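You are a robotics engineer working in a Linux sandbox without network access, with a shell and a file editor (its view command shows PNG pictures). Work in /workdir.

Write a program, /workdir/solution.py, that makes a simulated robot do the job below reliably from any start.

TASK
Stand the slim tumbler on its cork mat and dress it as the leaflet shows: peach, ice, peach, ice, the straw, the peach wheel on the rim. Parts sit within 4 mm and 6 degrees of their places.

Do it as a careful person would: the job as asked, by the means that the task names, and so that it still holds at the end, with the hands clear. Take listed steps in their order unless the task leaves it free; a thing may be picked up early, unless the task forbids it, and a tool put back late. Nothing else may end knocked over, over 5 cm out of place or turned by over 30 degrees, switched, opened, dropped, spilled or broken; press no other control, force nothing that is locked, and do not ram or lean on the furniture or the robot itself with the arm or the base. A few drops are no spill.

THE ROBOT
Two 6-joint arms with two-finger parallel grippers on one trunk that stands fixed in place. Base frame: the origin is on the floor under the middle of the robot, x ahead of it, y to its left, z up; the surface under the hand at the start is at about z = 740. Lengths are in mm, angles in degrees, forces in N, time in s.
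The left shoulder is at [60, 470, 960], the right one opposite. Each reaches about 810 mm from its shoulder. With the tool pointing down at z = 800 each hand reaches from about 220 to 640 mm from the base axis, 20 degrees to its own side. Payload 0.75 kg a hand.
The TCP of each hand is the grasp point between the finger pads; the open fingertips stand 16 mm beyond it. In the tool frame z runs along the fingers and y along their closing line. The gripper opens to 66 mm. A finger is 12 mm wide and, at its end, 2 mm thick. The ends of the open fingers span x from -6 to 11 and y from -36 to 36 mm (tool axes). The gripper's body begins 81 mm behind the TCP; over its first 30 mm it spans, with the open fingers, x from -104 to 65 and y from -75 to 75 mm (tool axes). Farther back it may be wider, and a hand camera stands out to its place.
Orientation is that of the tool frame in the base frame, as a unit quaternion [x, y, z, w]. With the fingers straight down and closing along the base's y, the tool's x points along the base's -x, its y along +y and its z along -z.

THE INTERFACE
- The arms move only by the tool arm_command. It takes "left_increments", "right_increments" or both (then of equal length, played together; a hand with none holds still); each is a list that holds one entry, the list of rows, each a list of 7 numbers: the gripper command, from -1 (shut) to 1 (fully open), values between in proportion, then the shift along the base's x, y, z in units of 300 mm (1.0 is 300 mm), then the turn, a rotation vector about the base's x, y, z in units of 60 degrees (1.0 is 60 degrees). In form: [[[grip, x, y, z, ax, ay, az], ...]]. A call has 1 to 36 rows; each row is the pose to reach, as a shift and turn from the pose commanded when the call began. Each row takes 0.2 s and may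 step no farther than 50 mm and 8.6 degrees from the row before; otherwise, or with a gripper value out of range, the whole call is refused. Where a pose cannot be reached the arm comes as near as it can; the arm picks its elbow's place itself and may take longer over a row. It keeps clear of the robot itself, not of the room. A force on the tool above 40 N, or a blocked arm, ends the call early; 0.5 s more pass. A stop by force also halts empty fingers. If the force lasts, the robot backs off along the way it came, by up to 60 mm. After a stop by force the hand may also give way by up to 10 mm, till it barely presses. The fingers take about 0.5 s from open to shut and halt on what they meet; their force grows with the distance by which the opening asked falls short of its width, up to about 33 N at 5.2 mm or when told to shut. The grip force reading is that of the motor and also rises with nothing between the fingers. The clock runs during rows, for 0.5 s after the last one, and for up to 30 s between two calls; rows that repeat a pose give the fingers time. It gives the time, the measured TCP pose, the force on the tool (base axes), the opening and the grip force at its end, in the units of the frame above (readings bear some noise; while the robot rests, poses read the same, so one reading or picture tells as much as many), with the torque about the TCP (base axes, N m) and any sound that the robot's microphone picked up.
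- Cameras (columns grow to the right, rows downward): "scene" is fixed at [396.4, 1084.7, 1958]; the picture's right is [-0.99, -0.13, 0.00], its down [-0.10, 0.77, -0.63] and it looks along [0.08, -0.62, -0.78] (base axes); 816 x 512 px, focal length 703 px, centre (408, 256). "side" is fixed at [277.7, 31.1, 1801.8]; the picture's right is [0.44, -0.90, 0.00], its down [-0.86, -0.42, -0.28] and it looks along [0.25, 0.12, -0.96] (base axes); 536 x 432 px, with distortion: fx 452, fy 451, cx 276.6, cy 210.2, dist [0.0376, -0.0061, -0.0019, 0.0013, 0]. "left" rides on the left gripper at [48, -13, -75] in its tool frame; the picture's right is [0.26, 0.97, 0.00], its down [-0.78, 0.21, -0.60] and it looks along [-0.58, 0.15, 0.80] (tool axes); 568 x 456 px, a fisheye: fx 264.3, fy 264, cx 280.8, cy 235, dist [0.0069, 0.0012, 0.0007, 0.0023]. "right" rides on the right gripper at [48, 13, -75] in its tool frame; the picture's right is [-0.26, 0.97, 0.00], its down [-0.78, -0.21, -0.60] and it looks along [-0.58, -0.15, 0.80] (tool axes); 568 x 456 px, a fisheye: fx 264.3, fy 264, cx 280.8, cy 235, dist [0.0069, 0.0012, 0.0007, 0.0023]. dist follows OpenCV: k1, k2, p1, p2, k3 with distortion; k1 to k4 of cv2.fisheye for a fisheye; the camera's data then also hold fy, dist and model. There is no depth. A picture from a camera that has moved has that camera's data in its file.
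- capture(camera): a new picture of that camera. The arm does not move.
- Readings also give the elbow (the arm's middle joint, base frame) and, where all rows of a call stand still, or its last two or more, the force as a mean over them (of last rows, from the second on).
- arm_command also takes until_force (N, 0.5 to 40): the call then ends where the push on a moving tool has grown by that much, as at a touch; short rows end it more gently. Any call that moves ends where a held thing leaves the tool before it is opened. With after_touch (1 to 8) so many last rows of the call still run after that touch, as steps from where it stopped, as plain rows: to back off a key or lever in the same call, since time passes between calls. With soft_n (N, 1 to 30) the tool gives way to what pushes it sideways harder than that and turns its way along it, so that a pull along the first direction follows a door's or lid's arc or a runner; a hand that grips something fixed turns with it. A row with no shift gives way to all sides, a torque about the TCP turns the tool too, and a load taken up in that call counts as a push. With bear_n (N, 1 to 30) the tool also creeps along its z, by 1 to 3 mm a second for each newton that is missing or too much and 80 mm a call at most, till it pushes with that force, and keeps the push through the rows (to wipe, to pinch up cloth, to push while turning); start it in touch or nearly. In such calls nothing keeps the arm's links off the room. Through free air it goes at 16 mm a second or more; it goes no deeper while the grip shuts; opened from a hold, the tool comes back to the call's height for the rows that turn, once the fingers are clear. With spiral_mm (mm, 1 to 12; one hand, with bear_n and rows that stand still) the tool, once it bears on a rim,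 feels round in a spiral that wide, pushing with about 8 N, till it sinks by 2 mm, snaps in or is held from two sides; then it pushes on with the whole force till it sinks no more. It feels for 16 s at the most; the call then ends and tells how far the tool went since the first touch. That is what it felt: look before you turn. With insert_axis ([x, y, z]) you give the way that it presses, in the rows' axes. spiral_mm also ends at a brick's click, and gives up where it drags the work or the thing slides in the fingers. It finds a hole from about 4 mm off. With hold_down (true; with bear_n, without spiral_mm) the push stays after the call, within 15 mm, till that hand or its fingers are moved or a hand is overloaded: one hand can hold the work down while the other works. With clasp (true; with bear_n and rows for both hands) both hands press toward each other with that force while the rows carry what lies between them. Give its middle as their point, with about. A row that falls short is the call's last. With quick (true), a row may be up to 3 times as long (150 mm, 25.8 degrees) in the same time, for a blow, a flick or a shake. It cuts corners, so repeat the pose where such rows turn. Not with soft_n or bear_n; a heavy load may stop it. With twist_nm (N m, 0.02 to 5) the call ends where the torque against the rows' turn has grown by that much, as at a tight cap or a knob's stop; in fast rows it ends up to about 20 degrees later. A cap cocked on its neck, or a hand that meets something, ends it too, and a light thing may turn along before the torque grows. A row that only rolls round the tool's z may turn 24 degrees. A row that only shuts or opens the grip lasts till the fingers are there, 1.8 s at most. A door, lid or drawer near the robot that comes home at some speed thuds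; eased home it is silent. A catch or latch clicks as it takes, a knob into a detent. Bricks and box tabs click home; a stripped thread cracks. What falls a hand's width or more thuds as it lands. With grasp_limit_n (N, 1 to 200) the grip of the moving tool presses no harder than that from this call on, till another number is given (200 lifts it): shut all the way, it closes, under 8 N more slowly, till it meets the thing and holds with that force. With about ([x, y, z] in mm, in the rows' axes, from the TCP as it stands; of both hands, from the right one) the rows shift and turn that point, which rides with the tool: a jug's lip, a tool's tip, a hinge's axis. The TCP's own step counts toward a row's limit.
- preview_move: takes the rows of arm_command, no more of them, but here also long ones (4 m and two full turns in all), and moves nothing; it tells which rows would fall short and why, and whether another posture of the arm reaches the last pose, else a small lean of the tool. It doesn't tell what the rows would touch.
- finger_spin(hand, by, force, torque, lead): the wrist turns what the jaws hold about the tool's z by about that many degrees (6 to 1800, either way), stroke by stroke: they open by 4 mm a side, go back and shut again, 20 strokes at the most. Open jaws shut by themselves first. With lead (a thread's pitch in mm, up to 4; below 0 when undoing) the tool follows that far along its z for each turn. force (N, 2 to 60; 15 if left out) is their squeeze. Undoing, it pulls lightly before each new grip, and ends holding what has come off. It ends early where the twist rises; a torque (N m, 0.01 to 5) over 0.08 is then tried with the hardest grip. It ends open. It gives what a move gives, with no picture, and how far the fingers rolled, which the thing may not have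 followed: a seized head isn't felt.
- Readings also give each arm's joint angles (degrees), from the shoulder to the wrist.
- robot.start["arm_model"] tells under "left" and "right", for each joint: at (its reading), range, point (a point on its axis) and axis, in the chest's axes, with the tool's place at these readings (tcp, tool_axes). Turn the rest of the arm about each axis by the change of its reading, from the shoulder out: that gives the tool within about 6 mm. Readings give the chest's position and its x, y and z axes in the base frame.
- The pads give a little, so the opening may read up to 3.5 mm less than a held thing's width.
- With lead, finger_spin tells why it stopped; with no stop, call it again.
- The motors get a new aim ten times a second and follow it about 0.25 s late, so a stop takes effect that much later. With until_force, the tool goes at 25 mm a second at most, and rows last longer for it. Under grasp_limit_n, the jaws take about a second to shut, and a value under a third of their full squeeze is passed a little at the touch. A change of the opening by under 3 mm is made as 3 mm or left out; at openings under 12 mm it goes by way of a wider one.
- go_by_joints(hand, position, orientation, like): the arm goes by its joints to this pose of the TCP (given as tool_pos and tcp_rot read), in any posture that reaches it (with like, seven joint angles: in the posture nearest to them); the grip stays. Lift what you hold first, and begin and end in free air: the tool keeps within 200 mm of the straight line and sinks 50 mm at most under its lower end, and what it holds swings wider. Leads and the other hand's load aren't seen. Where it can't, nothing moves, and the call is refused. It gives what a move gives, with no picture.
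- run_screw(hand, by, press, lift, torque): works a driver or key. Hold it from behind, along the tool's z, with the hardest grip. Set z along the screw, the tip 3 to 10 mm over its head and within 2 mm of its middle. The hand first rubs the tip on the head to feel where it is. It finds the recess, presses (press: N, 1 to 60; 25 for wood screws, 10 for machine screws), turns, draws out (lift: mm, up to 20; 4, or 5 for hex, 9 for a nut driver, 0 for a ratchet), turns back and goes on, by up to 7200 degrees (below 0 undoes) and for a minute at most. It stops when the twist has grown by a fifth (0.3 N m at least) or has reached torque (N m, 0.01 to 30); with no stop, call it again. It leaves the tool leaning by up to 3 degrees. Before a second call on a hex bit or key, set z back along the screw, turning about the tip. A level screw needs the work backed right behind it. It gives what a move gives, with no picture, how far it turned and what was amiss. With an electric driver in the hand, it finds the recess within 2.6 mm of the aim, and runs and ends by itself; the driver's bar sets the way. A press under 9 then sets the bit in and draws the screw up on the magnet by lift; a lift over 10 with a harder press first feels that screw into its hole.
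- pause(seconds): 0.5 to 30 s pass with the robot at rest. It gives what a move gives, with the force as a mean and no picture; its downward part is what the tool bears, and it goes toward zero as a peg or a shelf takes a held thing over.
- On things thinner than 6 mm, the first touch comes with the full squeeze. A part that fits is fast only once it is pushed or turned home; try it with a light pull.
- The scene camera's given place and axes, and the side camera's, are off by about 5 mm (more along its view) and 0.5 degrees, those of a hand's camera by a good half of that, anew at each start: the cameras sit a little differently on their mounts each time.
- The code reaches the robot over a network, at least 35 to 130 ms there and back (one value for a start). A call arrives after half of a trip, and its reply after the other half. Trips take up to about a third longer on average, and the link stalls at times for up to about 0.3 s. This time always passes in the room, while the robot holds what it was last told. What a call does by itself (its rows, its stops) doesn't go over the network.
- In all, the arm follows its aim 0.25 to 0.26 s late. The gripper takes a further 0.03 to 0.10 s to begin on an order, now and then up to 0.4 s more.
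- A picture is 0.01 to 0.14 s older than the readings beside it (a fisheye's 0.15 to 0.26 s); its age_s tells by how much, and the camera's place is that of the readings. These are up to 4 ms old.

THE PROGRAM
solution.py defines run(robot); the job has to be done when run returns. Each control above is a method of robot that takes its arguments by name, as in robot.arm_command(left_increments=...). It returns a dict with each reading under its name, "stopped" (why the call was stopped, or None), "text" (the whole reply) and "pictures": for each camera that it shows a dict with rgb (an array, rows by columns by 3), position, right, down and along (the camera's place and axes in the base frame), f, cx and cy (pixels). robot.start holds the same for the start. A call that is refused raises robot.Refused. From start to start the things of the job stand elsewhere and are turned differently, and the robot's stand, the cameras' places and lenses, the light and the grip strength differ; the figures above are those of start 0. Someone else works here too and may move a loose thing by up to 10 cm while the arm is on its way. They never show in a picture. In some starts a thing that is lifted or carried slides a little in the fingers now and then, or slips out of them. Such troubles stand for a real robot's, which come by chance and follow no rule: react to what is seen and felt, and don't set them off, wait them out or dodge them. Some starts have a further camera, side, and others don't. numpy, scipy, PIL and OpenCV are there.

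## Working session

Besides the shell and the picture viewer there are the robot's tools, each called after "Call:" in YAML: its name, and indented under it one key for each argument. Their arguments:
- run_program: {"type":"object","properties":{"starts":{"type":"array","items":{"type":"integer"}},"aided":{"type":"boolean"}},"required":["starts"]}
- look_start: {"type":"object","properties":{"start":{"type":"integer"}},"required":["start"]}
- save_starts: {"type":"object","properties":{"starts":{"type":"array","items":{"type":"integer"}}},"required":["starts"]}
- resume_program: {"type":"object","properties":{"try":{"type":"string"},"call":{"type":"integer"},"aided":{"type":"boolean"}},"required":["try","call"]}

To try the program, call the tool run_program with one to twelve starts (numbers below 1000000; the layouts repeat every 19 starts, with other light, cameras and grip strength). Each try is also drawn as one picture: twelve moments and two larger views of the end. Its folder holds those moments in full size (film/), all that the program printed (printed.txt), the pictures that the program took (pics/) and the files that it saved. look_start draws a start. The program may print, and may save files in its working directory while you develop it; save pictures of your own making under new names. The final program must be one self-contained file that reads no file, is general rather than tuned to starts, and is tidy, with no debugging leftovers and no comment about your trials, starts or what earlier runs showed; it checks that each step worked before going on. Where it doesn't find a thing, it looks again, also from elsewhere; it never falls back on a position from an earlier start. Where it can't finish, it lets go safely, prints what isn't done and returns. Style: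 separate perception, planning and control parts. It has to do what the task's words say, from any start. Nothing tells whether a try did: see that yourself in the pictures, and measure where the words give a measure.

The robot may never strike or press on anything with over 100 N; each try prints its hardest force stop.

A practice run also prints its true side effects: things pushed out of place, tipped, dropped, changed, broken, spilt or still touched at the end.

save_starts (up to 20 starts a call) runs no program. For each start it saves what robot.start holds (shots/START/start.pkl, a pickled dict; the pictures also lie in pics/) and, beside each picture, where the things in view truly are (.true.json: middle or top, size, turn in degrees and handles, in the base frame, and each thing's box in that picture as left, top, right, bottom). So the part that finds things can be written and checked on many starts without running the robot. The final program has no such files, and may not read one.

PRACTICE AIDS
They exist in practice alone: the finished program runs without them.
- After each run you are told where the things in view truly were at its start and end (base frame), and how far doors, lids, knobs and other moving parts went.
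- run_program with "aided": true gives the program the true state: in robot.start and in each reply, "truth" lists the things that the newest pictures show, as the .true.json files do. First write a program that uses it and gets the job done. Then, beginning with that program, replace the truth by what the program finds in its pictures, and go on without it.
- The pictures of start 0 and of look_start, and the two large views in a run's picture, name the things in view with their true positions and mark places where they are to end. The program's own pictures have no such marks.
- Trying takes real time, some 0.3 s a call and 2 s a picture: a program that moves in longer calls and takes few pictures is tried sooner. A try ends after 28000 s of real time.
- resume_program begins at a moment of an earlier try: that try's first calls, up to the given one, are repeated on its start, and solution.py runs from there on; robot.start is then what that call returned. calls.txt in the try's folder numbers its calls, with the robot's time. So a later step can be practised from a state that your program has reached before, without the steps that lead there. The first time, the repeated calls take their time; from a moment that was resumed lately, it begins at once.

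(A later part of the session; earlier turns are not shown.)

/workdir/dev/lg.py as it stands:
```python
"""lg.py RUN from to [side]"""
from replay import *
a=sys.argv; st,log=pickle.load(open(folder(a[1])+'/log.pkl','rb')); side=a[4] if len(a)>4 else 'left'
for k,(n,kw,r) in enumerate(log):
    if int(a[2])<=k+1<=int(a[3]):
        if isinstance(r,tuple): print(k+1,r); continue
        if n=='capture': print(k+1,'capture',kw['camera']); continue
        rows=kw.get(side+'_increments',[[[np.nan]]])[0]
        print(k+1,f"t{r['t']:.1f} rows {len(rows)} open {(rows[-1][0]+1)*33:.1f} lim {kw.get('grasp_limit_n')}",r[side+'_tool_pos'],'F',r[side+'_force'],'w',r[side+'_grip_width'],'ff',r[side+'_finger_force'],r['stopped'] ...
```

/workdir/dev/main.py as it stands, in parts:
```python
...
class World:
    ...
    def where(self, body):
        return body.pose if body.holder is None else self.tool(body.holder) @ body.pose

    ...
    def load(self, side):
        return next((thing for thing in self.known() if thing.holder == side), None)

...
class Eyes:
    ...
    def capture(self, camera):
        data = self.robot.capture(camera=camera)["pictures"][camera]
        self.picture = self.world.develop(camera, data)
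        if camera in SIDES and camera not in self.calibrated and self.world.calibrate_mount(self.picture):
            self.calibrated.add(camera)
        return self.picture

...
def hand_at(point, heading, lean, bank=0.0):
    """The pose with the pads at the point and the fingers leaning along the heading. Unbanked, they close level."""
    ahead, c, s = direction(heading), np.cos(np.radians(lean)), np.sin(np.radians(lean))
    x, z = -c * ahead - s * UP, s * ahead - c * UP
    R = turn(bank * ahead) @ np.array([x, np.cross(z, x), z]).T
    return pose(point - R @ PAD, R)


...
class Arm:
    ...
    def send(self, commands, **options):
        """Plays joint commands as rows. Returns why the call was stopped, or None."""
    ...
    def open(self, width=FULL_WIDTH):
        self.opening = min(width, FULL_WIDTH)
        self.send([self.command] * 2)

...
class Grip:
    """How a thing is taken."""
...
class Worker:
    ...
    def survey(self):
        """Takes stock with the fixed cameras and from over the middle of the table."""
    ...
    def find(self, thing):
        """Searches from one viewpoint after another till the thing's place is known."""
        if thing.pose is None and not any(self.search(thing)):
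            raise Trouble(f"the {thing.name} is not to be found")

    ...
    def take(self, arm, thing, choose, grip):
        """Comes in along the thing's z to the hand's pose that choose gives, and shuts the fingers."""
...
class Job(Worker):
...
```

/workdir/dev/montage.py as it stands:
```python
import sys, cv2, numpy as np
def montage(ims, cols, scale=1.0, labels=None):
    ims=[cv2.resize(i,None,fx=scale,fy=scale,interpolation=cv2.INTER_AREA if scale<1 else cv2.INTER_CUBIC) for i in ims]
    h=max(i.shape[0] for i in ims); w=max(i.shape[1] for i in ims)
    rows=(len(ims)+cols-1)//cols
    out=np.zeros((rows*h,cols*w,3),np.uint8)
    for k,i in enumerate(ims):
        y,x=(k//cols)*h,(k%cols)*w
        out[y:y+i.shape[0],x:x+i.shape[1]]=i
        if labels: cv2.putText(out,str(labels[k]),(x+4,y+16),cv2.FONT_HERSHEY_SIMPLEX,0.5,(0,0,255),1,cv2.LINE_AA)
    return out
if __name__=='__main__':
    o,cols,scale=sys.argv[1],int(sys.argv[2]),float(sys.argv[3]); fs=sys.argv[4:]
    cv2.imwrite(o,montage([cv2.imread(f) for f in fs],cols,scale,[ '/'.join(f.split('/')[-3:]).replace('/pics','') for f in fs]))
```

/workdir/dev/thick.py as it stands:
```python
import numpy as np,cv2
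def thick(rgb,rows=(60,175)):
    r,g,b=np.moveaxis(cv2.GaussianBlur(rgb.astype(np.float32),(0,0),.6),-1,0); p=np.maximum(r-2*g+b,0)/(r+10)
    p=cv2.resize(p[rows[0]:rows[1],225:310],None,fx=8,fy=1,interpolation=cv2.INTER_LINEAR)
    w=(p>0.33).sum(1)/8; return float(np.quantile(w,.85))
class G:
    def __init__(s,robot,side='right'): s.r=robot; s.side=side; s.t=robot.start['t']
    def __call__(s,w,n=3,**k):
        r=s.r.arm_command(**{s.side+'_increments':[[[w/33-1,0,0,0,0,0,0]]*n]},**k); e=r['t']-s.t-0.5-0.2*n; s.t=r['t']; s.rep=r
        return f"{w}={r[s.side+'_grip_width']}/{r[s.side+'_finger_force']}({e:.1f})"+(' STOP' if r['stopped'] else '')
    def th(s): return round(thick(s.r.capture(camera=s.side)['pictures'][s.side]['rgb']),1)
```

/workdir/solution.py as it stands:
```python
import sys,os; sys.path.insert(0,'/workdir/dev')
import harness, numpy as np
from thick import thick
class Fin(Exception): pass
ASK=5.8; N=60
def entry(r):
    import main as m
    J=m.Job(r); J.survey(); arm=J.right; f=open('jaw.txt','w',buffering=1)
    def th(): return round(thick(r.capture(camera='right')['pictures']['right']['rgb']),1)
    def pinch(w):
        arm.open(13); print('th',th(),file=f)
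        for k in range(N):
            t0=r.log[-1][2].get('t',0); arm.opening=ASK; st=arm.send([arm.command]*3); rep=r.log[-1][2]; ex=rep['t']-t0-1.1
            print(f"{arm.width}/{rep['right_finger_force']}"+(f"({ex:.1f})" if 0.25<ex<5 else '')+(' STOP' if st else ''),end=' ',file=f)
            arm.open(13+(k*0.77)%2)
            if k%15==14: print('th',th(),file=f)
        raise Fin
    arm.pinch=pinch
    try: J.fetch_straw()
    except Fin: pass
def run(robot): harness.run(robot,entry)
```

Call:
run_program:
  starts: [1,0,5]
  aided: true

```text
start 1: the program ran to its end; ended at 191 s after 150 calls; force stops 0; side effects: none; picture: runs/048_start1/film.png
truly, at the start (base frame, mm): rimmed cork mat middle [581.0, 267.0, 745.0], turned -120.0 degrees; slim sugared tumbler middle [449.0, 379.0, 820.0], turned -112.0 degrees; peach piece middle [429.0, 144.0, 764.0], turned -115.0 degrees; ice block middle [605.0, 595.0, 760.0], turned -78.0 degrees; peach piece middle [442.0, 78.0, 764.0], turned -135.0 degrees; ice block middle [609.0, 535.0, 760.0], turned -92.0 degrees; peach wheel middle [387.0, 45.0, 786.0], turned -127.0 degrees; striped straw middle [571.0, -100.0, 841.0], turned -68.0 degrees; garnish board middle [416.0, 85.0, 761.0], turned -127.0 degrees; wooden straw stand middle [568.0, -100.0, 765.0], turned -68.0 degrees; steel ice pan middle [610.0, 567.0, 746.0], turned -86.0 degrees
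truly, at the end (base frame, mm): rimmed cork mat middle [581.0, 267.0, 745.0], turned -120.0 degrees; slim sugared tumbler middle [449.0, 379.0, 820.0], turned -112.0 degrees; peach piece middle [429.0, 144.0, 764.0], turned -115.0 degrees; ice block middle [605.0, 595.0, 760.0], turned -78.0 degrees; peach piece middle [442.0, 78.0, 764.0], turned -135.0 degrees; ice block middle [609.0, 535.0, 760.0], turned -92.0 degrees; peach wheel middle [387.0, 45.0, 786.0], turned -127.0 degrees; striped straw middle [570.0, -106.0, 841.0], turned -81.0 degrees; wooden straw stand middle [570.0, -101.0, 765.0], turned -68.0 degrees; garnish board middle [416.0, 85.0, 761.0], turned -127.0 degrees; steel ice pan middle [610.0, 567.0, 746.0], turned -86.0 degrees; leaflet middle [865.0, 167.0, 873.0], turned -109.0 degrees
calls 150 pics 11 cpu 5

start 0: the program ran to its end; ended at 193 s after 151 calls; force stops 0; side effects: none; picture: runs/048_start0/film.png
truly, at the start (base frame, mm): rimmed cork mat middle [588.0, 239.0, 745.0], turned -75.0 degrees; slim sugared tumbler middle [538.0, 382.0, 820.0], turned -92.0 degrees; peach piece middle [418.0, 125.0, 764.0], turned -91.0 degrees; ice block middle [678.0, 501.0, 760.0], turned -112.0 degrees; peach piece middle [456.0, 69.0, 764.0], turned -111.0 degrees; ice block middle [647.0, 450.0, 760.0], turned -126.0 degrees; peach wheel middle [418.0, 17.0, 786.0], turned -103.0 degrees; striped straw middle [611.0, -86.0, 841.0], turned -90.0 degrees; garnish board middle [430.0, 65.0, 761.0], turned -103.0 degrees
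truly, at the end (base frame, mm): rimmed cork mat middle [588.0, 239.0, 745.0], turned -75.0 degrees; slim sugared tumbler middle [538.0, 382.0, 820.0], turned -92.0 degrees; peach piece middle [418.0, 125.0, 764.0], turned -91.0 degrees; ice block middle [678.0, 501.0, 760.0], turned -112.0 degrees; peach piece middle [456.0, 69.0, 764.0], turned -111.0 degrees; ice block middle [647.0, 450.0, 760.0], turned -126.0 degrees; peach wheel middle [418.0, 17.0, 786.0], turned -103.0 degrees; striped straw middle [615.0, -82.0, 841.0], turned -82.0 degrees; wooden straw stand middle [612.0, -85.0, 765.0], turned -90.0 degrees; garnish board middle [430.0, 65.0, 761.0], turned -103.0 degrees; leaflet middle [874.0, 166.0, 873.0], turned -107.0 degrees; steel ice pan middle [665.0, 475.0, 746.0], turned -120.0 degrees
calls 151 pics 11 cpu 5

start 5: the program ran to its end; ended at 186 s after 144 calls; force stops 0; side effects: none; picture: runs/048_start5/film.png
truly, at the start (base frame, mm): rimmed cork mat middle [565.0, 268.0, 745.0], turned -121.0 degrees; slim sugared tumbler middle [495.0, 384.0, 820.0], turned -97.0 degrees; peach piece middle [399.0, 113.0, 764.0], turned -114.0 degrees; ice block middle [565.0, 588.0, 760.0], turned -127.0 degrees; peach piece middle [413.0, 47.0, 764.0], turned -134.0 degrees; ice block middle [523.0, 546.0, 760.0], turned -141.0 degrees; peach wheel middle [357.0, 13.0, 786.0], turned -126.0 degrees; striped straw middle [569.0, -178.0, 841.0], turned -77.0 degrees; garnish board middle [387.0, 54.0, 761.0], turned -126.0 degrees; wooden straw stand middle [566.0, -177.0, 765.0], turned -77.0 degrees; steel ice pan middle [546.0, 566.0, 746.0], turned -135.0 degrees
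truly, at the end (base frame, mm): rimmed cork mat middle [565.0, 268.0, 745.0], turned -121.0 degrees; slim sugared tumbler middle [495.0, 384.0, 820.0], turned -97.0 degrees; peach piece middle [399.0, 113.0, 764.0], turned -114.0 degrees; ice block middle [565.0, 588.0, 760.0], turned -127.0 degrees; peach piece middle [413.0, 47.0, 764.0], turned -134.0 degrees; ice block middle [523.0, 546.0, 760.0], turned -141.0 degrees; peach wheel middle [357.0, 13.0, 786.0], turned -126.0 degrees; striped straw middle [573.0, -173.0, 841.0], turned -83.0 degrees; wooden straw stand middle [570.0, -176.0, 765.0], turned -78.0 degrees; garnish board middle [387.0, 54.0, 761.0], turned -126.0 degrees; steel ice pan middle [546.0, 566.0, 746.0], turned -135.0 degrees
calls 144 pics 11 cpu 5
```

```bash
cd /workdir; tail -n 9 runs/048_*/jaw.txt
```

```text
==> runs/048_start0/jaw.txt <==
th 14.9
6.0/0.0 6.0/0.2(4.8) 6.3/0.2 6.3/0.0 5.4/2.2 5.4/1.4 5.1/0.0 6.0/0.1 6.3/0.1 6.3/0.1 6.6/0.0 5.4/0.1 6.6/0.0 5.4/0.1 6.6/0.1 th 14.2
5.7/0.5 5.1/0.0 6.3/0.1(0.3) 4.8/0.1(0.3) 5.7/0.1(0.3) 5.7/0.5(0.3) 5.4/0.7(0.3) 6.9/0.1(0.3) 5.4/0.1 5.1/0.6 6.0/0.1 6.3/0.1 6.3/0.0 5.4/2.0(0.4) 5.4/1.5 th 14.2
5.4/1.9 5.1/0.4(0.3) 6.0/0.2 6.0/0.1 6.0/0.0 6.0/0.0(0.3) 6.3/0.1 6.3/0.0 5.4/2.1 5.4/1.3(0.3) 5.4/2.2 5.4/1.6(0.3) 5.4/1.6 5.4/1.7 5.4/1.1 th 15.1
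5.4/1.4 5.4/1.8 5.7/1.6(0.3) 5.7/1.4(0.3) 5.4/1.5 5.1/0.0 6.3/0.1 6.3/0.1 6.6/0.1(0.4) 5.4/0.0 6.6/0.1 5.4/0.1 6.6/0.0 5.4/0.2 6.6/0.0(0.3) th 14.4

==> runs/048_start1/jaw.txt <==
th 15.1
6.1/0.2 6.1/0.1(4.9) 6.3/0.0 6.3/0.1 6.7/0.0 5.7/0.7 5.7/0.5(0.3) 5.7/1.0 5.7/0.9(0.3) 5.7/1.6 5.7/1.7(0.3) 5.5/1.8 5.5/1.7 5.5/1.4 5.5/1.7 th 14.9
5.5/1.7 5.5/1.4(0.3) 5.5/1.6 5.5/1.1 5.5/1.7 5.5/1.6(0.3) 5.5/1.7 5.5/2.0 5.5/1.4 5.5/1.3(0.3) 5.5/1.4(0.3) 5.5/1.4 5.5/1.4 5.5/1.4 5.5/0.9 th 15.5
5.5/1.2 5.5/1.5 5.5/1.8 5.5/1.8(0.3) 5.5/1.5 5.5/1.6 5.5/1.9 5.5/1.1 5.5/1.9(0.4) 5.5/1.4(0.3) 5.5/2.1 5.5/2.0(0.4) 5.5/1.4 5.5/2.1(0.3) 5.5/1.5 th 15.6
5.5/1.9 5.5/1.4 5.5/1.4 5.5/1.7 5.5/1.7(0.3) 5.5/1.3 5.5/1.4 5.5/1.4 5.5/1.7 5.5/2.2(0.3) 5.5/1.4(0.3) 5.5/2.0(0.3) 5.5/2.0(0.3) 5.5/1.6 5.5/1.7(0.3) th 15.5

==> runs/048_start5/jaw.txt <==
th 14.2
6.1/0.0 6.1/0.0(0.3) 6.1/0.1(0.3) 6.5/0.1 6.8/0.0(0.3) 5.7/1.2 5.7/0.6 5.7/1.3(0.3) 5.3/1.2(0.3) 5.3/1.5(0.3) 5.3/1.0 5.3/1.4 5.3/1.3 5.3/0.4 5.3/1.4(0.3) th 13.8
5.3/1.6 5.3/1.4 5.3/1.1 5.3/1.6 5.3/1.5(0.3) 5.3/1.5(0.3) 5.3/1.3 5.3/1.1 5.3/2.2(0.3) 5.3/1.5(0.3) 5.3/1.4(0.3) 5.7/1.4 5.3/1.6(0.3) 5.3/1.5(0.3) 5.3/1.4 th 13.6
5.3/1.5 5.3/1.8 5.3/1.4(0.3) 5.3/0.7(0.3) 5.3/2.1(0.3) 5.3/1.9 5.3/1.8(0.3) 5.3/1.3 5.3/1.3 5.3/2.0(0.3) 5.3/1.7(0.3) 5.3/1.3(0.3) 5.3/1.5(0.3) 5.3/2.1(0.3) 5.3/1.2(0.3) th 13.6
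5.3/1.5 5.3/1.5(0.3) 5.3/0.8 5.3/1.6 5.3/1.2(0.3) 5.3/1.4(0.3) 5.3/1.6(0.3) 5.3/1.4 5.3/1.6(0.5) 5.3/1.1 5.3/1.8 5.3/1.1(0.3) 5.3/1.4(0.3) 5.3/1.6(0.3) 5.3/1.0(0.3) th 13.6
```

```bash
cd /workdir; ls runs/028_*/state* runs/027*/state*; grep -n "pinch\|took wheel\|Trying\|load\|slid?" runs/028_start4/dbg.txt | tail -40
```

```text
runs/027_start2/state_147.pkl
runs/027_start2/state_93.pkl
runs/028_start0/state_146.pkl
runs/028_start0/state_191.pkl
runs/028_start0/state_237.pkl
runs/028_start0/state_3.pkl
runs/028_start0/state_346.pkl
runs/028_start0/state_46.pkl
runs/028_start0/state_93.pkl
runs/028_start1/state_102.pkl
runs/028_start1/state_154.pkl
runs/028_start1/state_189.pkl
runs/028_start1/state_236.pkl
runs/028_start1/state_3.pkl
runs/028_start1/state_337.pkl
runs/028_start1/state_339.pkl
runs/028_start1/state_396.pkl
runs/028_start1/state_46.pkl
runs/028_start3/state_141.pkl
runs/028_start3/state_184.pkl
runs/028_start3/state_228.pkl
runs/028_start3/state_3.pkl
runs/028_start3/state_324.pkl
runs/028_start3/state_326.pkl
runs/028_start3/state_373.pkl
runs/028_start3/state_46.pkl
runs/028_start3/state_90.pkl
runs/028_start4/state_117.pkl
runs/028_start4/state_162.pkl
runs/028_start4/state_205.pkl
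runs/028_start4/state_257.pkl
runs/028_start4/state_3.pkl
runs/028_start4/state_369.pkl
runs/028_start4/state_403.pkl
runs/028_start4/state_501.pkl
runs/028_start4/state_65.pkl
19:[302] pinch 1.0 4.6
21:[303] load straw 0.33
22:[306] load straw 0.32
23:[322] pinch 1.0 4.3
25:[323] load straw 0.31
27:[327] load straw 0.31
28:[329] load straw 0.3
29:[332] load straw 0.29
30:[337] load straw 0.3
31:[340] load straw 0.29
33:[342] load straw 0.29
35:[344] load straw 0.29
37:[346] load straw 0.3
39:[348] load straw 0.3
41:[350] load straw 0.31
43:[352] load straw 0.31
45:[354] load straw 0.31
47:[356] load straw 0.31
49:[358] load straw 0.31
51:[360] load straw 0.31
53:[362] load straw 0.32
55:[364] load straw 0.32
57:[366] load straw 0.32
60:[385] pinch 1.0 4.8
61:[387] pinch 1.0 4.3
63:[388] load straw 0.32
64:[398] load straw 0.3
66:[418] pinch 1.0 9.6
67:[420] pinch 1.0 9.6
68:[422] pinch 1.3 7.7
69:[422] took wheel off [ 0.1 -0.9  1. ] width 7.7
70:[424] slid? wheel False
71:[427] Trying again, as the wheel has slipped out of the fingers.
72:[444] pinch 1.0 7.7
73:[444] took wheel off [-0.2  0.3 -1.2] width 7.7
74:[446] slid? wheel False
75:[448] Trying again, as the wheel has slipped out of the fingers.
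76:[468] pinch 1.0 9.6
77:[470] pinch 1.0 7.7
78:[470] took wheel off [1.1 0.6 0.5] width 7.7
```

```bash
cd /workdir; cat dev/show.py; sed -n 418,430p runs/028_start4/calls.txt; sed -n 442,450p runs/028_start4/calls.txt; python dev/lg.py 28/4 420 428 left
```

```text
"""show.py RUN 'list of call numbers or None' [cols] [scale] [cur]"""
from replay import *
a=sys.argv; m,S,log=play(a[1],'cur' in a)
from util import *
want=eval(a[2]) if len(a)>2 else None
ims=[];lab=[]
for s in S:
    W=s['after']
    if want is None:
        o=[]
        for n,v in s['seen'].items():
            t=W.things[n]
            if v is None: continue
            tt=trues(s['truth'],n); e=''
            if tt:
                d=[W.where(t)[:3,3]-true_pose(x,t.kind)[:3,3] for x in tt]; e=str(min(d,key=length).round(1).tolist()).replace(' ','')
            o.append(f"{n[:2]+n[-1]}{'' if v else ' MISS'} {t.fit.support:.2f}{e}")
        print(s['k'],s['pic'].camera[:2],' '.join(o))
    elif s['k'] in want or want=='all':
        k=float(a[4]) if len(a)>4 else 1
        ims.append(overlay(W,s['pic'],{W.things[n]:v for n,v in s['seen'].items()},k)); lab.append(s['k'])
if ims: cv2.imwrite('/workdir/tmp/a.png',montage(ims,int(a[3]) if len(a)>3 else 3,1,lab))
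418 491.2 s arm_command
419 492.4 s arm_command
420 494.2 s arm_command
421 495.2 s arm_command
422 497.2 s arm_command
423 499.3 s arm_command
424 499.4 s capture
425 507.0 s arm_command
426 507.8 s arm_command
427 507.8 s capture
428 509.3 s arm_command
429 513.9 s arm_command
430 514.0 s capture
442 527.2 s arm_command
443 528.9 s arm_command
444 530.1 s arm_command
445 532.2 s arm_command
446 532.4 s capture
447 540.0 s arm_command
448 540.1 s capture
449 541.4 s arm_command
450 546.0 s arm_command
420 t494.2 rows 3 open 9.0 lim 2 [445.5, 37.7, 812.6] F [10.6, -8.6, -3.8] w 9.6 ff 0.1 
421 t495.2 rows 2 open 14.5 lim None [444.4, 37.2, 813.1] F [-0.5, 0.3, -3.9] w 14.6 ff 0.1 
422 t497.2 rows 3 open 8.7 lim 2 [445.3, 37.8, 813.3] F [11.4, -9.0, -3.0] w 7.7 ff 0.0 
423 t499.3 rows 8 open 8.7 lim None [445.1, 37.6, 849.0] F [2.4, -0.8, -5.4] w 7.7 ff 0.1 
424 capture left
425 t507.0 rows 34 open 8.7 lim None [551.1, 220.8, 986.0] F [15.7, -10.6, 2.4] w 7.7 ff 0.0 
426 t507.8 rows 1 open 8.7 lim None [550.9, 220.9, 986.3] F [15.3, -10.7, 1.4] w 7.7 ff 0.0 
427 capture left
428 t509.3 rows 2 open 17.7 lim None [551.1, 221.1, 986.7] F [7.6, -5.6, -0.9] w 17.8 ff 0.0 
```

```bash
cd /workdir; python dev/lg.py 28/4 466 474 left; python dev/show.py 28/4 "[413,424,427,446,472,475]" 3 1 >/dev/null; sed -n 408,416p runs/028_start4/calls.txt; for r in 28/1 28/3; do grep -h "pinch\|took wheel" runs/0${r%/*}_start${r#*/}/dbg.txt | tail -4; done
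```

```text
466 t562.5 rows 2 open 30.0 lim None [444.2, 37.3, 810.7] F [7.0, -6.6, -2.1] w 28.8 ff 0.0 
467 t564.2 rows 2 open 14.5 lim None [444.8, 37.5, 809.2] F [12.5, -10.7, -2.5] w 13.0 ff 0.0 
468 t565.4 rows 3 open 9.0 lim 2 [445.0, 37.4, 808.5] F [11.4, -11.6, -4.5] w 9.6 ff 0.0 
469 t566.5 rows 2 open 14.5 lim None [444.5, 37.4, 810.1] F [9.7, -8.8, -2.5] w 14.6 ff 0.1 
470 t567.7 rows 3 open 9.0 lim 2 [444.7, 37.2, 810.4] F [7.0, -6.3, -2.2] w 7.7 ff 0.8 
471 t569.8 rows 8 open 9.0 lim None [444.5, 37.7, 848.1] F [2.4, -2.3, -6.2] w 7.7 ff 0.7 
472 capture left
473 t577.5 rows 34 open 9.0 lim None [551.1, 222.1, 986.2] F [13.5, -9.2, -0.4] w 7.7 ff 0.5 
474 capture left
408 481.2 s arm_command
409 482.1 s arm_command
410 483.1 s arm_command
411 483.1 s capture
412 484.6 s arm_command
413 485.6 s arm_command
414 486.5 s arm_command
415 486.6 s capture
416 487.6 s arm_command
[283] pinch 1.0 4.8
[285] pinch 1.0 4.4
[364] pinch 1.0 8.4
[364] took wheel off [-0.1 -0.9 -0.2] width 8.4
[248] pinch 1.0 4.7
[269] pinch 1.0 4.7
[346] pinch 1.0 9.4
[346] took wheel off [ 0.2 -0.5  0.2] width 9.4
```

View /workdir/tmp/a.png

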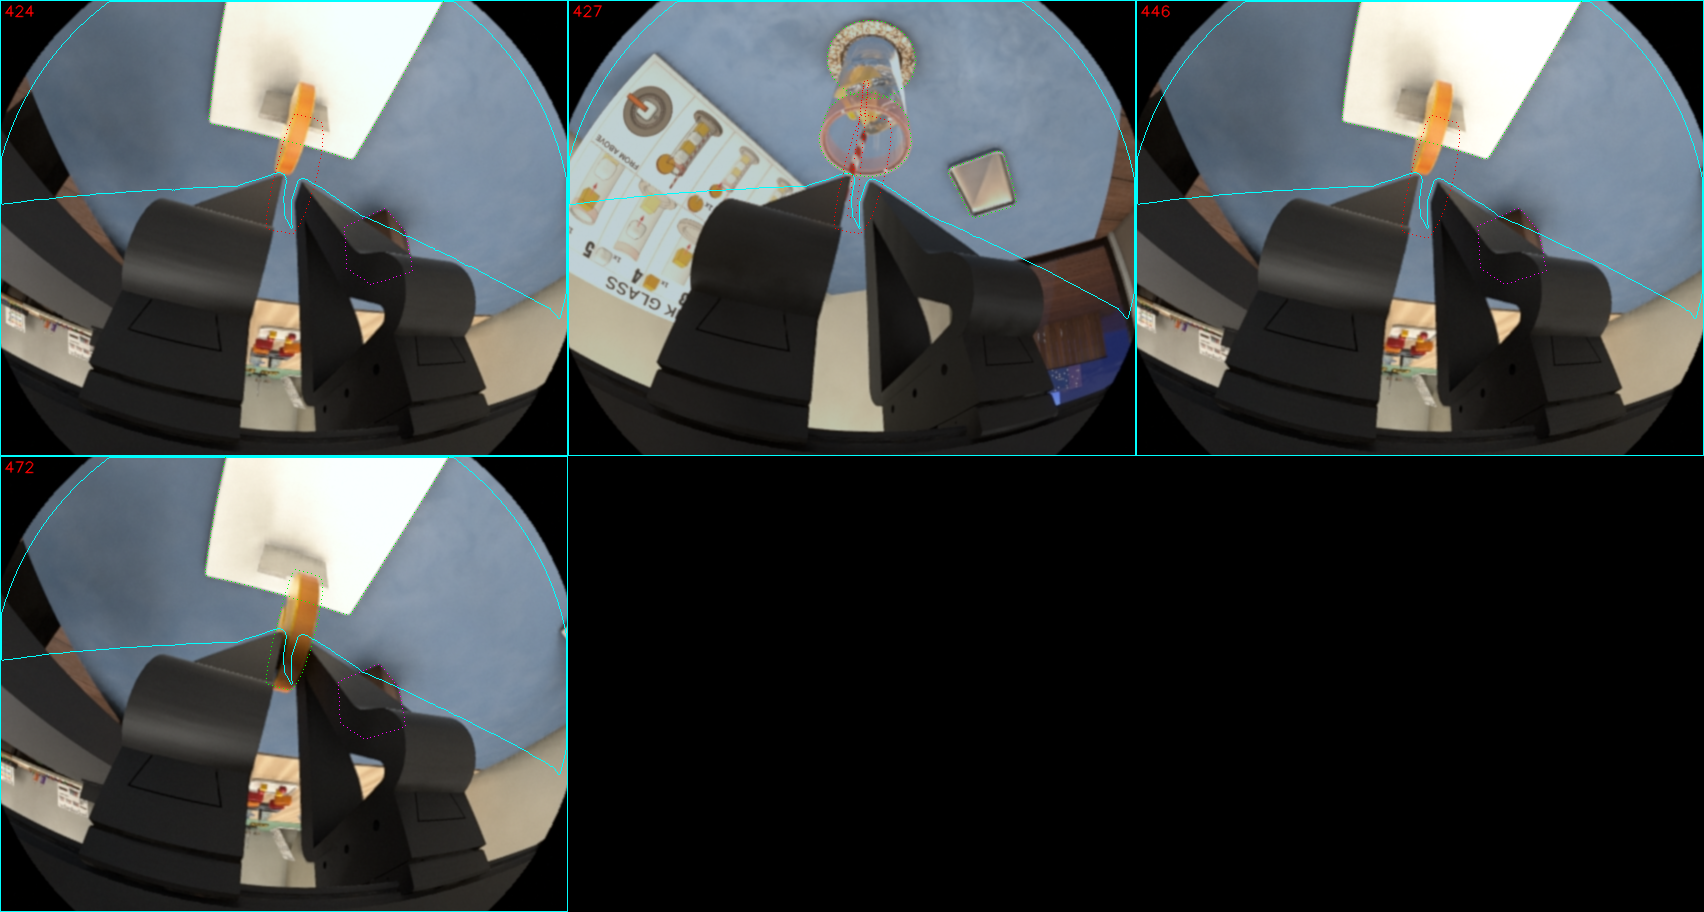

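```bash
cd /workdir; cat > dev/x_wheel.py <<'F'
import sys,os; sys.path.insert(0,'/workdir/dev')
import harness, numpy as np
class Fin(Exception): pass
def entry(r):
    import main as m
    J=m.Job(r); J.survey(); arm=J.left; f=open('jaw.txt','w',buffering=1); w=J.wheel
    def pinch(_):
        arm.open(17); k=0
        for ask in (10.2,9.8,9.5,9.2,8.9,8.6,9.5):
            print(ask,end=': ',file=f)
            for _ in range(9):
                k+=1; arm.opening=ask; st=arm.send([arm.command]*3); rep=r.log[-1][2]
                print(f"{arm.width}/{rep['left_finger_force']}"+(' STOP' if st else ''),end=' ',file=f)
                arm.open(16+(k*0.77)%2)
            print(file=f); r.capture(camera='left')
        raise Fin
    arm.pinch=pinch; J.find(w)
    def choose(): return arm.plan.choose([(abs(l-22)/3,J.where(w)@m.hand_at(12*m.UP,fl,l)) for fl in (0,180) for l in range(0,50,5)],30,[w],rise=40)
    try: J.take(arm,w,choose,m.Grip(None,30,10,13))
    except Fin: pass
def run(robot): harness.run(robot,entry)
F
cp dev/x_wheel.py solution.py
```

```text
(no output)
```

Call:
run_program:
  starts: [4,0]
  aided: true

```text
start 4: the program ran to its end; ended at 187 s after 156 calls; force stops 0; side effects: none; picture: runs/049_start4/film.png
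truly, at the start (base frame, mm): rimmed cork mat middle [574.0, 240.0, 745.0], turned -114.0 degrees; slim sugared tumbler middle [684.0, 384.0, 820.0], turned -123.0 degrees; peach piece middle [458.0, 144.0, 764.0], turned -99.0 degrees; ice block middle [592.0, 536.0, 760.0], turned -95.0 degrees; peach piece middle [489.0, 84.0, 764.0], turned -119.0 degrees; ice block middle [578.0, 479.0, 760.0], turned -109.0 degrees; peach wheel middle [444.0, 37.0, 786.0], turned -111.0 degrees; striped straw middle [574.0, -179.0, 841.0], turned -74.0 degrees; garnish board middle [462.0, 84.0, 761.0], turned -111.0 degrees; wooden straw stand middle [571.0, -178.0, 765.0], turned -74.0 degrees; steel ice pan middle [587.0, 508.0, 746.0], turned -103.0 degrees
truly, at the end (base frame, mm): rimmed cork mat middle [574.0, 240.0, 745.0], turned -114.0 degrees; slim sugared tumbler middle [684.0, 384.0, 820.0], turned -123.0 degrees; peach piece middle [458.0, 144.0, 764.0], turned -99.0 degrees; ice block middle [592.0, 536.0, 760.0], turned -95.0 degrees; peach piece middle [489.0, 84.0, 764.0], turned -119.0 degrees; ice block middle [578.0, 479.0, 760.0], turned -109.0 degrees; peach wheel middle [447.0, 35.0, 786.0], turned -110.0 degrees; striped straw middle [574.0, -179.0, 841.0], turned -74.0 degrees; garnish board middle [462.0, 84.0, 761.0], turned -111.0 degrees; wooden straw stand middle [571.0, -178.0, 765.0], turned -74.0 degrees; peach cube middle [349.0, -548.0, 753.0], turned -105.0 degrees; cocktail cherry middle [396.0, -561.0, 753.0], turned -78.0 degrees; square fruit dish middle [366.0, -579.0, 746.0], turned -105.0 degrees; peach cube middle [384.0, -609.0, 753.0], turned -87.0 degrees; leaflet middle [872.0, 167.0, 873.0], turned -107.0 degrees
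calls 156 pics 13 cpu 6

start 0: the program ran to its end; ended at 188 s after 155 calls; force stops 0; side effects: none; picture: runs/049_start0/film.png
truly, at the start (base frame, mm): rimmed cork mat middle [588.0, 239.0, 745.0], turned -75.0 degrees; slim sugared tumbler middle [538.0, 382.0, 820.0], turned -92.0 degrees; peach piece middle [418.0, 125.0, 764.0], turned -91.0 degrees; ice block middle [678.0, 501.0, 760.0], turned -112.0 degrees; peach piece middle [456.0, 69.0, 764.0], turned -111.0 degrees; ice block middle [647.0, 450.0, 760.0], turned -126.0 degrees; peach wheel middle [418.0, 17.0, 786.0], turned -103.0 degrees; striped straw middle [611.0, -86.0, 841.0], turned -90.0 degrees; garnish board middle [430.0, 65.0, 761.0], turned -103.0 degrees
truly, at the end (base frame, mm): rimmed cork mat middle [588.0, 239.0, 745.0], turned -75.0 degrees; slim sugared tumbler middle [538.0, 382.0, 820.0], turned -92.0 degrees; peach piece middle [418.0, 125.0, 764.0], turned -91.0 degrees; ice block middle [678.0, 501.0, 760.0], turned -112.0 degrees; peach piece middle [456.0, 70.0, 764.0], turned -111.0 degrees; ice block middle [647.0, 450.0, 760.0], turned -126.0 degrees; peach wheel middle [417.0, 17.0, 786.0], turned -104.0 degrees; striped straw middle [611.0, -86.0, 841.0], turned -90.0 degrees; garnish board middle [430.0, 66.0, 761.0], turned -103.0 degrees; wooden straw stand middle [609.0, -84.0, 765.0], turned -90.0 degrees; peach cube middle [349.0, -549.0, 753.0], turned -105.0 degrees; cocktail cherry middle [396.0, -561.0, 753.0], turned -78.0 degrees; square fruit dish middle [366.0, -579.0, 746.0], turned -105.0 degrees; peach cube middle [383.0, -609.0, 753.0], turned -87.0 degrees
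  STOP stopped in row 3 (left hand): the held thing left the tool; the commanded pose is now the measured one
  STOP stopped in row 3 (left hand): the held thing left the tool; the commanded pose is now the measured one
  STOP stopped in row 3 (left hand): the held thing left the tool; the commanded pose is now the measured one
  STOP stopped in row 3 (left hand): the held thing left the tool; the commanded pose is now the measured one
  STOP stopped in row 3 (left hand): the held thing left the tool; the commanded pose is now the measured one
  STOP stopped in row 3 (left hand): the held thing left the tool; the commanded pose is now the measured one
calls 155 pics 13 cpu 5
```

```bash
cd /workdir; tail -n 9 runs/049_*/jaw.txt
```

```text
==> runs/049_start0/jaw.txt <==
10.2: 9.9/0.0 9.9/0.0 9.9/0.0 9.9/0.1 10.2/0.0 10.2/0.1 10.2/0.1 10.2/0.0 10.2/0.0 
9.8: 10.2/0.2 10.2/0.1 10.2/0.3 10.2/0.1 10.2/0.0 10.2/0.0 10.2/0.0 10.2/0.1 10.2/0.2 
9.5: 10.2/0.0 10.2/0.1 10.2/0.0 10.2/0.2 10.2/0.1 10.2/0.1 10.2/0.1 10.2/0.0 10.2/0.0 
9.2: 9.3/2.8 9.3/2.6 STOP 9.3/2.3 STOP 9.3/2.5 STOP 9.3/2.7 STOP 9.3/2.3 STOP 9.3/2.4 STOP 9.3/1.2 9.3/2.2 
8.9: 9.3/2.2 9.3/2.2 9.3/1.7 9.3/2.0 9.3/2.4 9.3/2.0 9.3/2.2 9.3/2.7 9.3/1.9 
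8.6: 9.3/0.1 8.7/0.1 9.0/0.0 8.4/0.0 8.4/0.0 9.0/0.1 8.1/0.1 8.4/0.0 8.7/0.1 
9.5: 9.3/0.0 10.2/0.0 10.2/0.0 10.2/0.0 10.2/0.1 10.2/0.0 10.2/0.1 10.2/0.1 10.2/0.1 

==> runs/049_start4/jaw.txt <==
10.2: 10.1/0.0 10.1/0.1 10.1/0.0 10.1/0.0 10.1/0.1 10.1/0.1 10.1/0.1 10.1/0.0 10.1/0.0 
9.8: 10.1/0.1 10.1/0.1 10.1/0.1 10.1/0.0 10.1/0.0 10.1/0.1 10.1/0.0 10.1/0.1 10.1/0.0 
9.5: 10.1/0.1 10.1/0.1 10.1/0.1 10.3/0.0 9.4/2.6 9.4/2.9 9.4/2.3 9.4/2.6 9.4/2.2 
9.2: 9.4/2.1 9.4/2.2 9.4/2.6 9.4/1.8 9.4/2.0 9.4/2.3 9.4/1.8 9.4/2.4 9.4/1.7 
8.9: 9.6/0.1 9.4/0.1 8.9/0.1 9.6/0.1 9.6/0.0 8.9/0.1 9.8/0.0 9.6/0.2 9.4/0.1 
8.6: 8.6/0.0 9.4/0.1 8.4/0.0 9.1/0.0 8.2/0.1 8.4/0.1 8.6/0.1 9.4/0.1 8.6/0.1 
9.5: 9.1/0.1 10.1/0.1 10.1/0.1 10.1/0.1 10.1/0.1 10.1/0.0 10.1/0.1 10.1/0.1 10.1/0.1 
```

```bash
cd /workdir; cat start0/pics/000_scene.json | head -c 600; ls start0/pics; ls tmp | head -50; cat dev/crop.py; ls shots | head -30
```

```text
{"position": [396.4, 1084.7, 1958.0], "right": [-0.9919, -0.1273, 0.0], "down": [-0.0992, 0.7727, -0.627], "along": [0.0798, -0.6219, -0.779], "f": 703.4, "cx": 408.0, "cy": 256.0, "age_s": 0.054}000_left.json
000_left.png
000_right.json
000_right.png
000_scene.json
000_scene.png
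000_side.json
000_side.png
a.png
b.png
fr.pkl
fr_12.pkl
fr_7_1.pkl
ice.pkl
m1.png
m2.png
"""crop.py RUN calls x0 y0 x1 y1 scale cols"""
from replay import *
import cv2
from montage import montage
a=sys.argv; st,log=pickle.load(open(folder(a[1])+'/log.pkl','rb')); x0,y0,x1,y1=map(int,a[3:7]); ks=eval(a[2])
ims=[cv2.resize(np.ascontiguousarray(next(iter(log[k-1][2]['pictures'].values()))['rgb'][y0:y1,x0:x1,::-1]),None,fx=float(a[7]),fy=float(a[7]),interpolation=cv2.INTER_CUBIC) for k in ks]
cv2.imwrite('/workdir/tmp/a.png',montage(ims,int(a[8]),1,ks))
0
1
10
11
12
13
14
15
16
17
18
2
3
4
5
6
7
8
9
```

View /workdir/start0/pics/000_side.png

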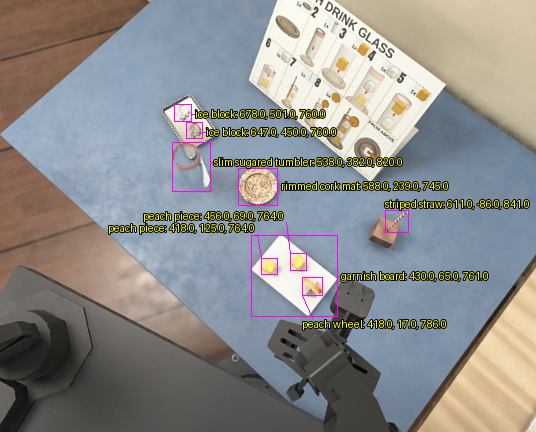

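```bash
cd /workdir; ls *.png dev/*.png runs/00*/*.png runs/01[0-3]*/*.png 2>/dev/null | head -40; ls runs | head -30 | tr '\n' ' '; python dev/crop.py 28/4 "[427]" 0 40 230 330 4 1
```

```text
runs/003_start1/film.png
runs/004_start1/film.png
runs/005_start7/film.png
runs/006_start2/film.png
runs/007_start0/film.png
runs/007_start1/film.png
runs/007_start3/film.png
runs/007_start4/film.png
runs/007_start5/film.png
runs/007_start6/film.png
runs/008_start4/film.png
runs/009_start4/film.png
runs/010_start12/film.png
runs/011_start12/film.png
runs/012_start0/film.png
runs/013_start0/film.png
002_start11 003_start1 004_start1 005_start7 006_start2 007_start0 007_start1 007_start3 007_start4 007_start5 007_start6 008_start4 009_start4 010_start12 011_start12 012_start0 013_start0 014_start0 014_start4 014_start7 015_start0 015_start7 016_start0 016_start4 017_start0 017_start2 017_start3 018_start0 018_start2 019_start0 
```

View /workdir/tmp/a.png

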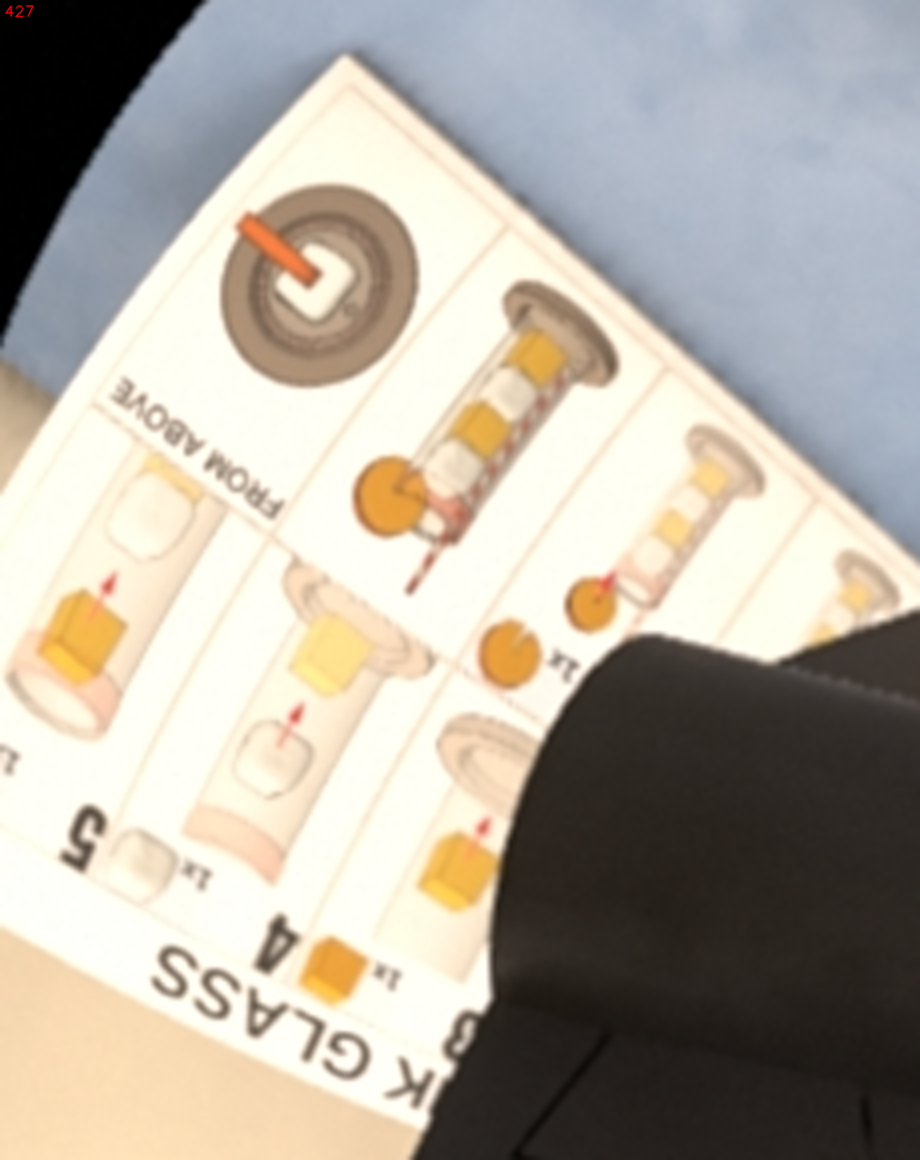

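```bash
cd /workdir; cat dev/fin.py; cat dev/sm.sh; ./dev/sm.sh 028 2>&1 | cut -c1-220; python - <<'F'
import pickle
st,log=pickle.load(open('runs/028_start0/log.pkl','rb'))
for t in st['truth'][:6]: print(t)
F
```

```text
import sys,pickle,numpy as np
st,log=pickle.load(open(sys.argv[1]+'/log.pkl','rb')); last={}; pieces=[]
for n,kw,r in log:
    if n=='capture' and r.get('truth'):
        for t in r['truth']: last[t['name']]=t
        g=last.get('slim sugared tumbler')
        if g:
            for t in r['truth']:
                if t['name'] in('peach piece','ice block') and np.linalg.norm(np.subtract(t['centre'],g['centre'])[:2])<15 and t['centre'][2]<880:
                    pieces=[p for p in pieces if abs(p['centre'][2]-t['centre'][2])>12]+[t]
if not last: sys.exit()
c=lambda n:np.array(last[n]['centre']); G=c('slim sugared tumbler'); o=[f"TRUE glass {(G-c('rimmed cork mat')-[0,0,80]).tolist()}"]
o+=[f"{p['name'][0]}{np.linalg.norm((p['centre']-G)[:2]):.0f}/z{p['centre'][2]:.0f}/t{p['tilt']}" for p in sorted(pieces,key=lambda p:p['centre'][2])]
for n in ('striped straw','peach wheel'):
    if n in last:
        d=c(n)-G; a=np.degrees(np.arctan2(d[1],d[0])); o.append(f"{n.split()[1]} r{np.hypot(*d[:2]):.0f} az{a:.0f} z{c(n)[2]:.0f} t{last[n]['tilt']}"+(f" yaw{(last[n]['yaw']-a+90)%180-90:.0f}" if 'wheel' in n else ''))
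print(' '.join(o))
#!/bin/bash
# summary of runs
for d in /workdir/runs/$1_*; do echo "== $(basename $d)"; grep -v "  straw \|load\|  wheel\|pinch\|Trying\|took" $d/dbg.txt | cut -c1-110 | sed 's/array//; s/  */ /g' | tr '\n' ';'; echo; python /workdir/dev/fin.py $d; done
== 028_start0
[46] glass offset [-0.2 -0.3 -0.1] tilt 0.3;[93] in glass peach 1 0.59 (([ 4.4, -0.7, -130.9]), 34);[95] gone pan 1.0;[146] in glass ice 1 0.24 (([ -1.2, 4. , -100.7]), -20);[191] in glass peach 2 0.73 (([ 6.5, 3.7, -71.
TRUE glass [-1.0, 0.0, 0.0] p6/z773/t92 i7/z802/t10 p8/z832/t6 i7/z863/t7 straw r249 az-133 z775 t104 wheel r279 az-127 z786 t0 yaw24
== 028_start1
[46] glass offset [-0.7 0.7 -0.5] tilt 0.2;[102] in glass peach 1 0.69 (([ -4.9, -2.7, -131.1]), -4);[154] in glass ice 1 0.56 (([ -2.1, -3.3, -101.4]), -29);[189] in glass peach 2 0.61 (([ -7.2, 3.8, -70.9]), -21);[236]
TRUE glass [-1.0, -1.0, 0.0] p6/z773/t92 i5/z803/t3 p7/z833/t9 i6/z864/t14 straw r21 az-53 z853 t6 wheel r27 az144 z909 t0 yaw3
== 028_start3
[46] glass offset [-1.8 0.9 -0.7] tilt 0.0;[90] in glass peach 1 0.7 (([ 2.4, -5.7, -131.4]), -29);[141] in glass ice 1 0.55 (([ -2.9, -2.7, -101.1]), -17);[184] in glass peach 2 0.63 (([ 8. , -1.7, -71.1]), -18);[228] i
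TRUE glass [-3.0, 1.0, 0.0] p6/z773/t0 i7/z803/t87 p9/z832/t6 i5/z863/t15 straw r21 az93 z853 t7 wheel r28 az-71 z909 t0 yaw-2
== 028_start4
[65] glass offset [ 0.6 0.1 -1. ] tilt 0.2;[117] in glass peach 1 0.58 (([ -3.4, -1.1, -130.9]), -44);[162] in glass ice 1 0.58 (([ -1.6, 0.6, -101.1]), -21);[205] in glass peach 2 0.61 (([ 7.9, -1.7, -70.8]), -24);[257]
TRUE glass [-1.0, 0.0, 0.0] p5/z773/t180 i7/z804/t7 p9/z833/t7 i6/z864/t19 straw r21 az39 z853 t9 wheel r27 az-152 z909 t0 yaw-2
{'name': 'rimmed cork mat', 'centre': [588.0, 239.0, 745.0], 'size': [96.0, 96.0, 11.0], 'yaw': -75.0, 'tilt': 0, 'foot_top_z': [740.0, 751.0]}
{'name': 'slim sugared tumbler', 'centre': [538.0, 382.0, 820.0], 'size': [58.0, 58.0, 160.0], 'yaw': -92.0, 'tilt': 0, 'foot_top_z': [740.0, 900.0]}
{'name': 'peach piece', 'centre': [418.0, 125.0, 764.0], 'size': [29.0, 29.0, 29.0], 'yaw': -91.0, 'tilt': 0, 'foot_top_z': [750.0, 779.0]}
{'name': 'ice block', 'centre': [678.0, 501.0, 760.0], 'size': [34.0, 33.0, 34.0], 'yaw': -112.0, 'tilt': 7, 'foot_top_z': [740.0, 780.0]}
{'name': 'peach piece', 'centre': [456.0, 69.0, 764.0], 'size': [29.0, 29.0, 29.0], 'yaw': -111.0, 'tilt': 0, 'foot_top_z': [750.0, 779.0]}
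{'name': 'ice block', 'centre': [647.0, 450.0, 760.0], 'size': [34.0, 33.0, 34.0], 'yaw': -126.0, 'tilt': 7, 'foot_top_z': [740.0, 780.0]}
```

```bash
cd /workdir; cat > dev/drops.py <<'F'
"""drops.py RUNPREFIX: true pose of each piece just before and after its release"""
import sys,pickle,glob,numpy as np
for d in sorted(glob.glob(f'/workdir/runs/{sys.argv[1]}_*')):
    st,log=pickle.load(open(d+'/log.pkl','rb')); G=None; held=None; out=[]
    for k,(n,kw,r) in enumerate(log,1):
        if n!='capture' or not r.get('truth'): continue
        for t in r['truth']:
            if 'tumbler' in t['name']: G=np.array(t['centre'])
        if G is None: continue
        ins=[t for t in r['truth'] if t['name'] in('peach piece','ice block') and np.linalg.norm((t['centre']-G)[:2])<15]
        if not ins: continue
        top=max(ins,key=lambda t:t['centre'][2]); f=lambda t:f"{(t['centre']-G)[:2].astype(int).tolist()} z{t['centre'][2]:.0f} t{t['tilt']} y{t['yaw']:.0f}"
        if top['centre'][2]>885: held=(k,top)
        elif held: print(d[-10:],held[0],held[1]['name'][:5],f(held[1]),'->',f(top),' below',[f(t) for t in ins if t is not top][-1:]); held=None
F
python dev/drops.py 028; python dev/lg.py 28/0 84 93 left
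```

```text
028_start0 87 peach [1, 1] z913 t1 y-23 -> [5, -2] z773 t92 y124  below []
028_start0 136 ice b [-1, 0] z915 t6 y-110 -> [-2, 5] z802 t10 y-113  below ['[5, -4] z773 t92 y129']
028_start0 182 peach [1, 1] z914 t4 y-113 -> [7, 4] z832 t5 y-115  below ['[-4, 4] z802 t10 y-112']
028_start0 227 ice b [-1, 1] z915 t7 y-110 -> [0, 7] z863 t7 y-98  below ['[-6, 3] z802 t10 y-114']
028_start1 95 peach [-2, 2] z914 t3 y-21 -> [-6, -3] z773 t92 y87  below []
028_start1 145 ice b [-1, 2] z918 t0 y154 -> [-2, -4] z803 t3 y148  below ['[-6, -3] z773 t92 y87']
028_start1 183 peach [0, 1] z914 t1 y-111 -> [-6, 3] z832 t10 y-112  below ['[0, -5] z803 t3 y149']
028_start1 227 ice b [-2, 1] z917 t7 y-107 -> [-3, 5] z864 t14 y-102  below ['[0, -5] z803 t3 y149']
028_start3 84 peach [0, 0] z914 t2 y-28 -> [2, -7] z773 t0 y-28  below []
028_start3 133 ice b [0, 1] z913 t3 y-32 -> [-4, -3] z803 t87 y-108  below ['[4, -3] z773 t0 y-29']
028_start3 176 peach [1, 1] z912 t4 y-118 -> [8, -2] z832 t7 y-110  below ['[4, -4] z773 t0 y-30']
028_start3 221 ice b [-2, 0] z915 t8 y-113 -> [-4, 4] z863 t12 y-100  below ['[4, -4] z773 t0 y-30']
028_start4 110 peach [1, 0] z913 t2 y-24 -> [-4, -1] z773 t180 y136  below []
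028_start4 155 ice b [-1, 1] z915 t2 y151 -> [-2, 1] z804 t7 y156  below ['[-4, -1] z773 t180 y136']
028_start4 197 peach [1, 1] z914 t2 y-114 -> [7, -1] z833 t10 y-114  below ['[-6, 4] z804 t7 y156']
028_start4 245 ice b [-2, 1] z915 t7 y-110 -> [-6, 2] z864 t19 y-117  below ['[-5, 4] z804 t7 y157']
84 t101.7 rows 2 open 0.0 lim None [590.3, 241.0, 928.4] F [-13.0, 6.5, -1.7] w 26.7 ff 4.3 
85 t102.7 rows 2 open 0.0 lim None [590.4, 239.3, 929.2] F [12.9, -5.9, -1.8] w 26.7 ff 3.9 
86 t103.6 rows 2 open 0.0 lim None [589.1, 239.9, 928.2] F [17.6, -6.6, -1.1] w 26.7 ff 4.2 
87 capture left
88 t105.2 rows 4 open 0.0 lim None [588.1, 240.5, 913.7] F [0.9, -0.8, 4.3] w 26.7 ff 4.3 
89 t106.1 rows 2 open 0.0 lim None [588.9, 240.0, 911.4] F [1.1, -0.5, 3.3] w 26.7 ff 3.2 
90 t107.1 rows 2 open 30.2 lim None [589.0, 240.0, 909.2] F [4.4, -1.2, 3.4] w 30.6 ff 0.1 
91 t108.6 rows 5 open 30.2 lim None [588.5, 242.2, 941.4] F [1.8, -0.3, -5.4] w 30.6 ff 0.1 
92 t113.3 rows 20 open 66.0 lim None [620.6, 277.7, 950.8] F [-16.4, 4.4, -3.3] w 65.7 ff 0.1 
93 capture left
```

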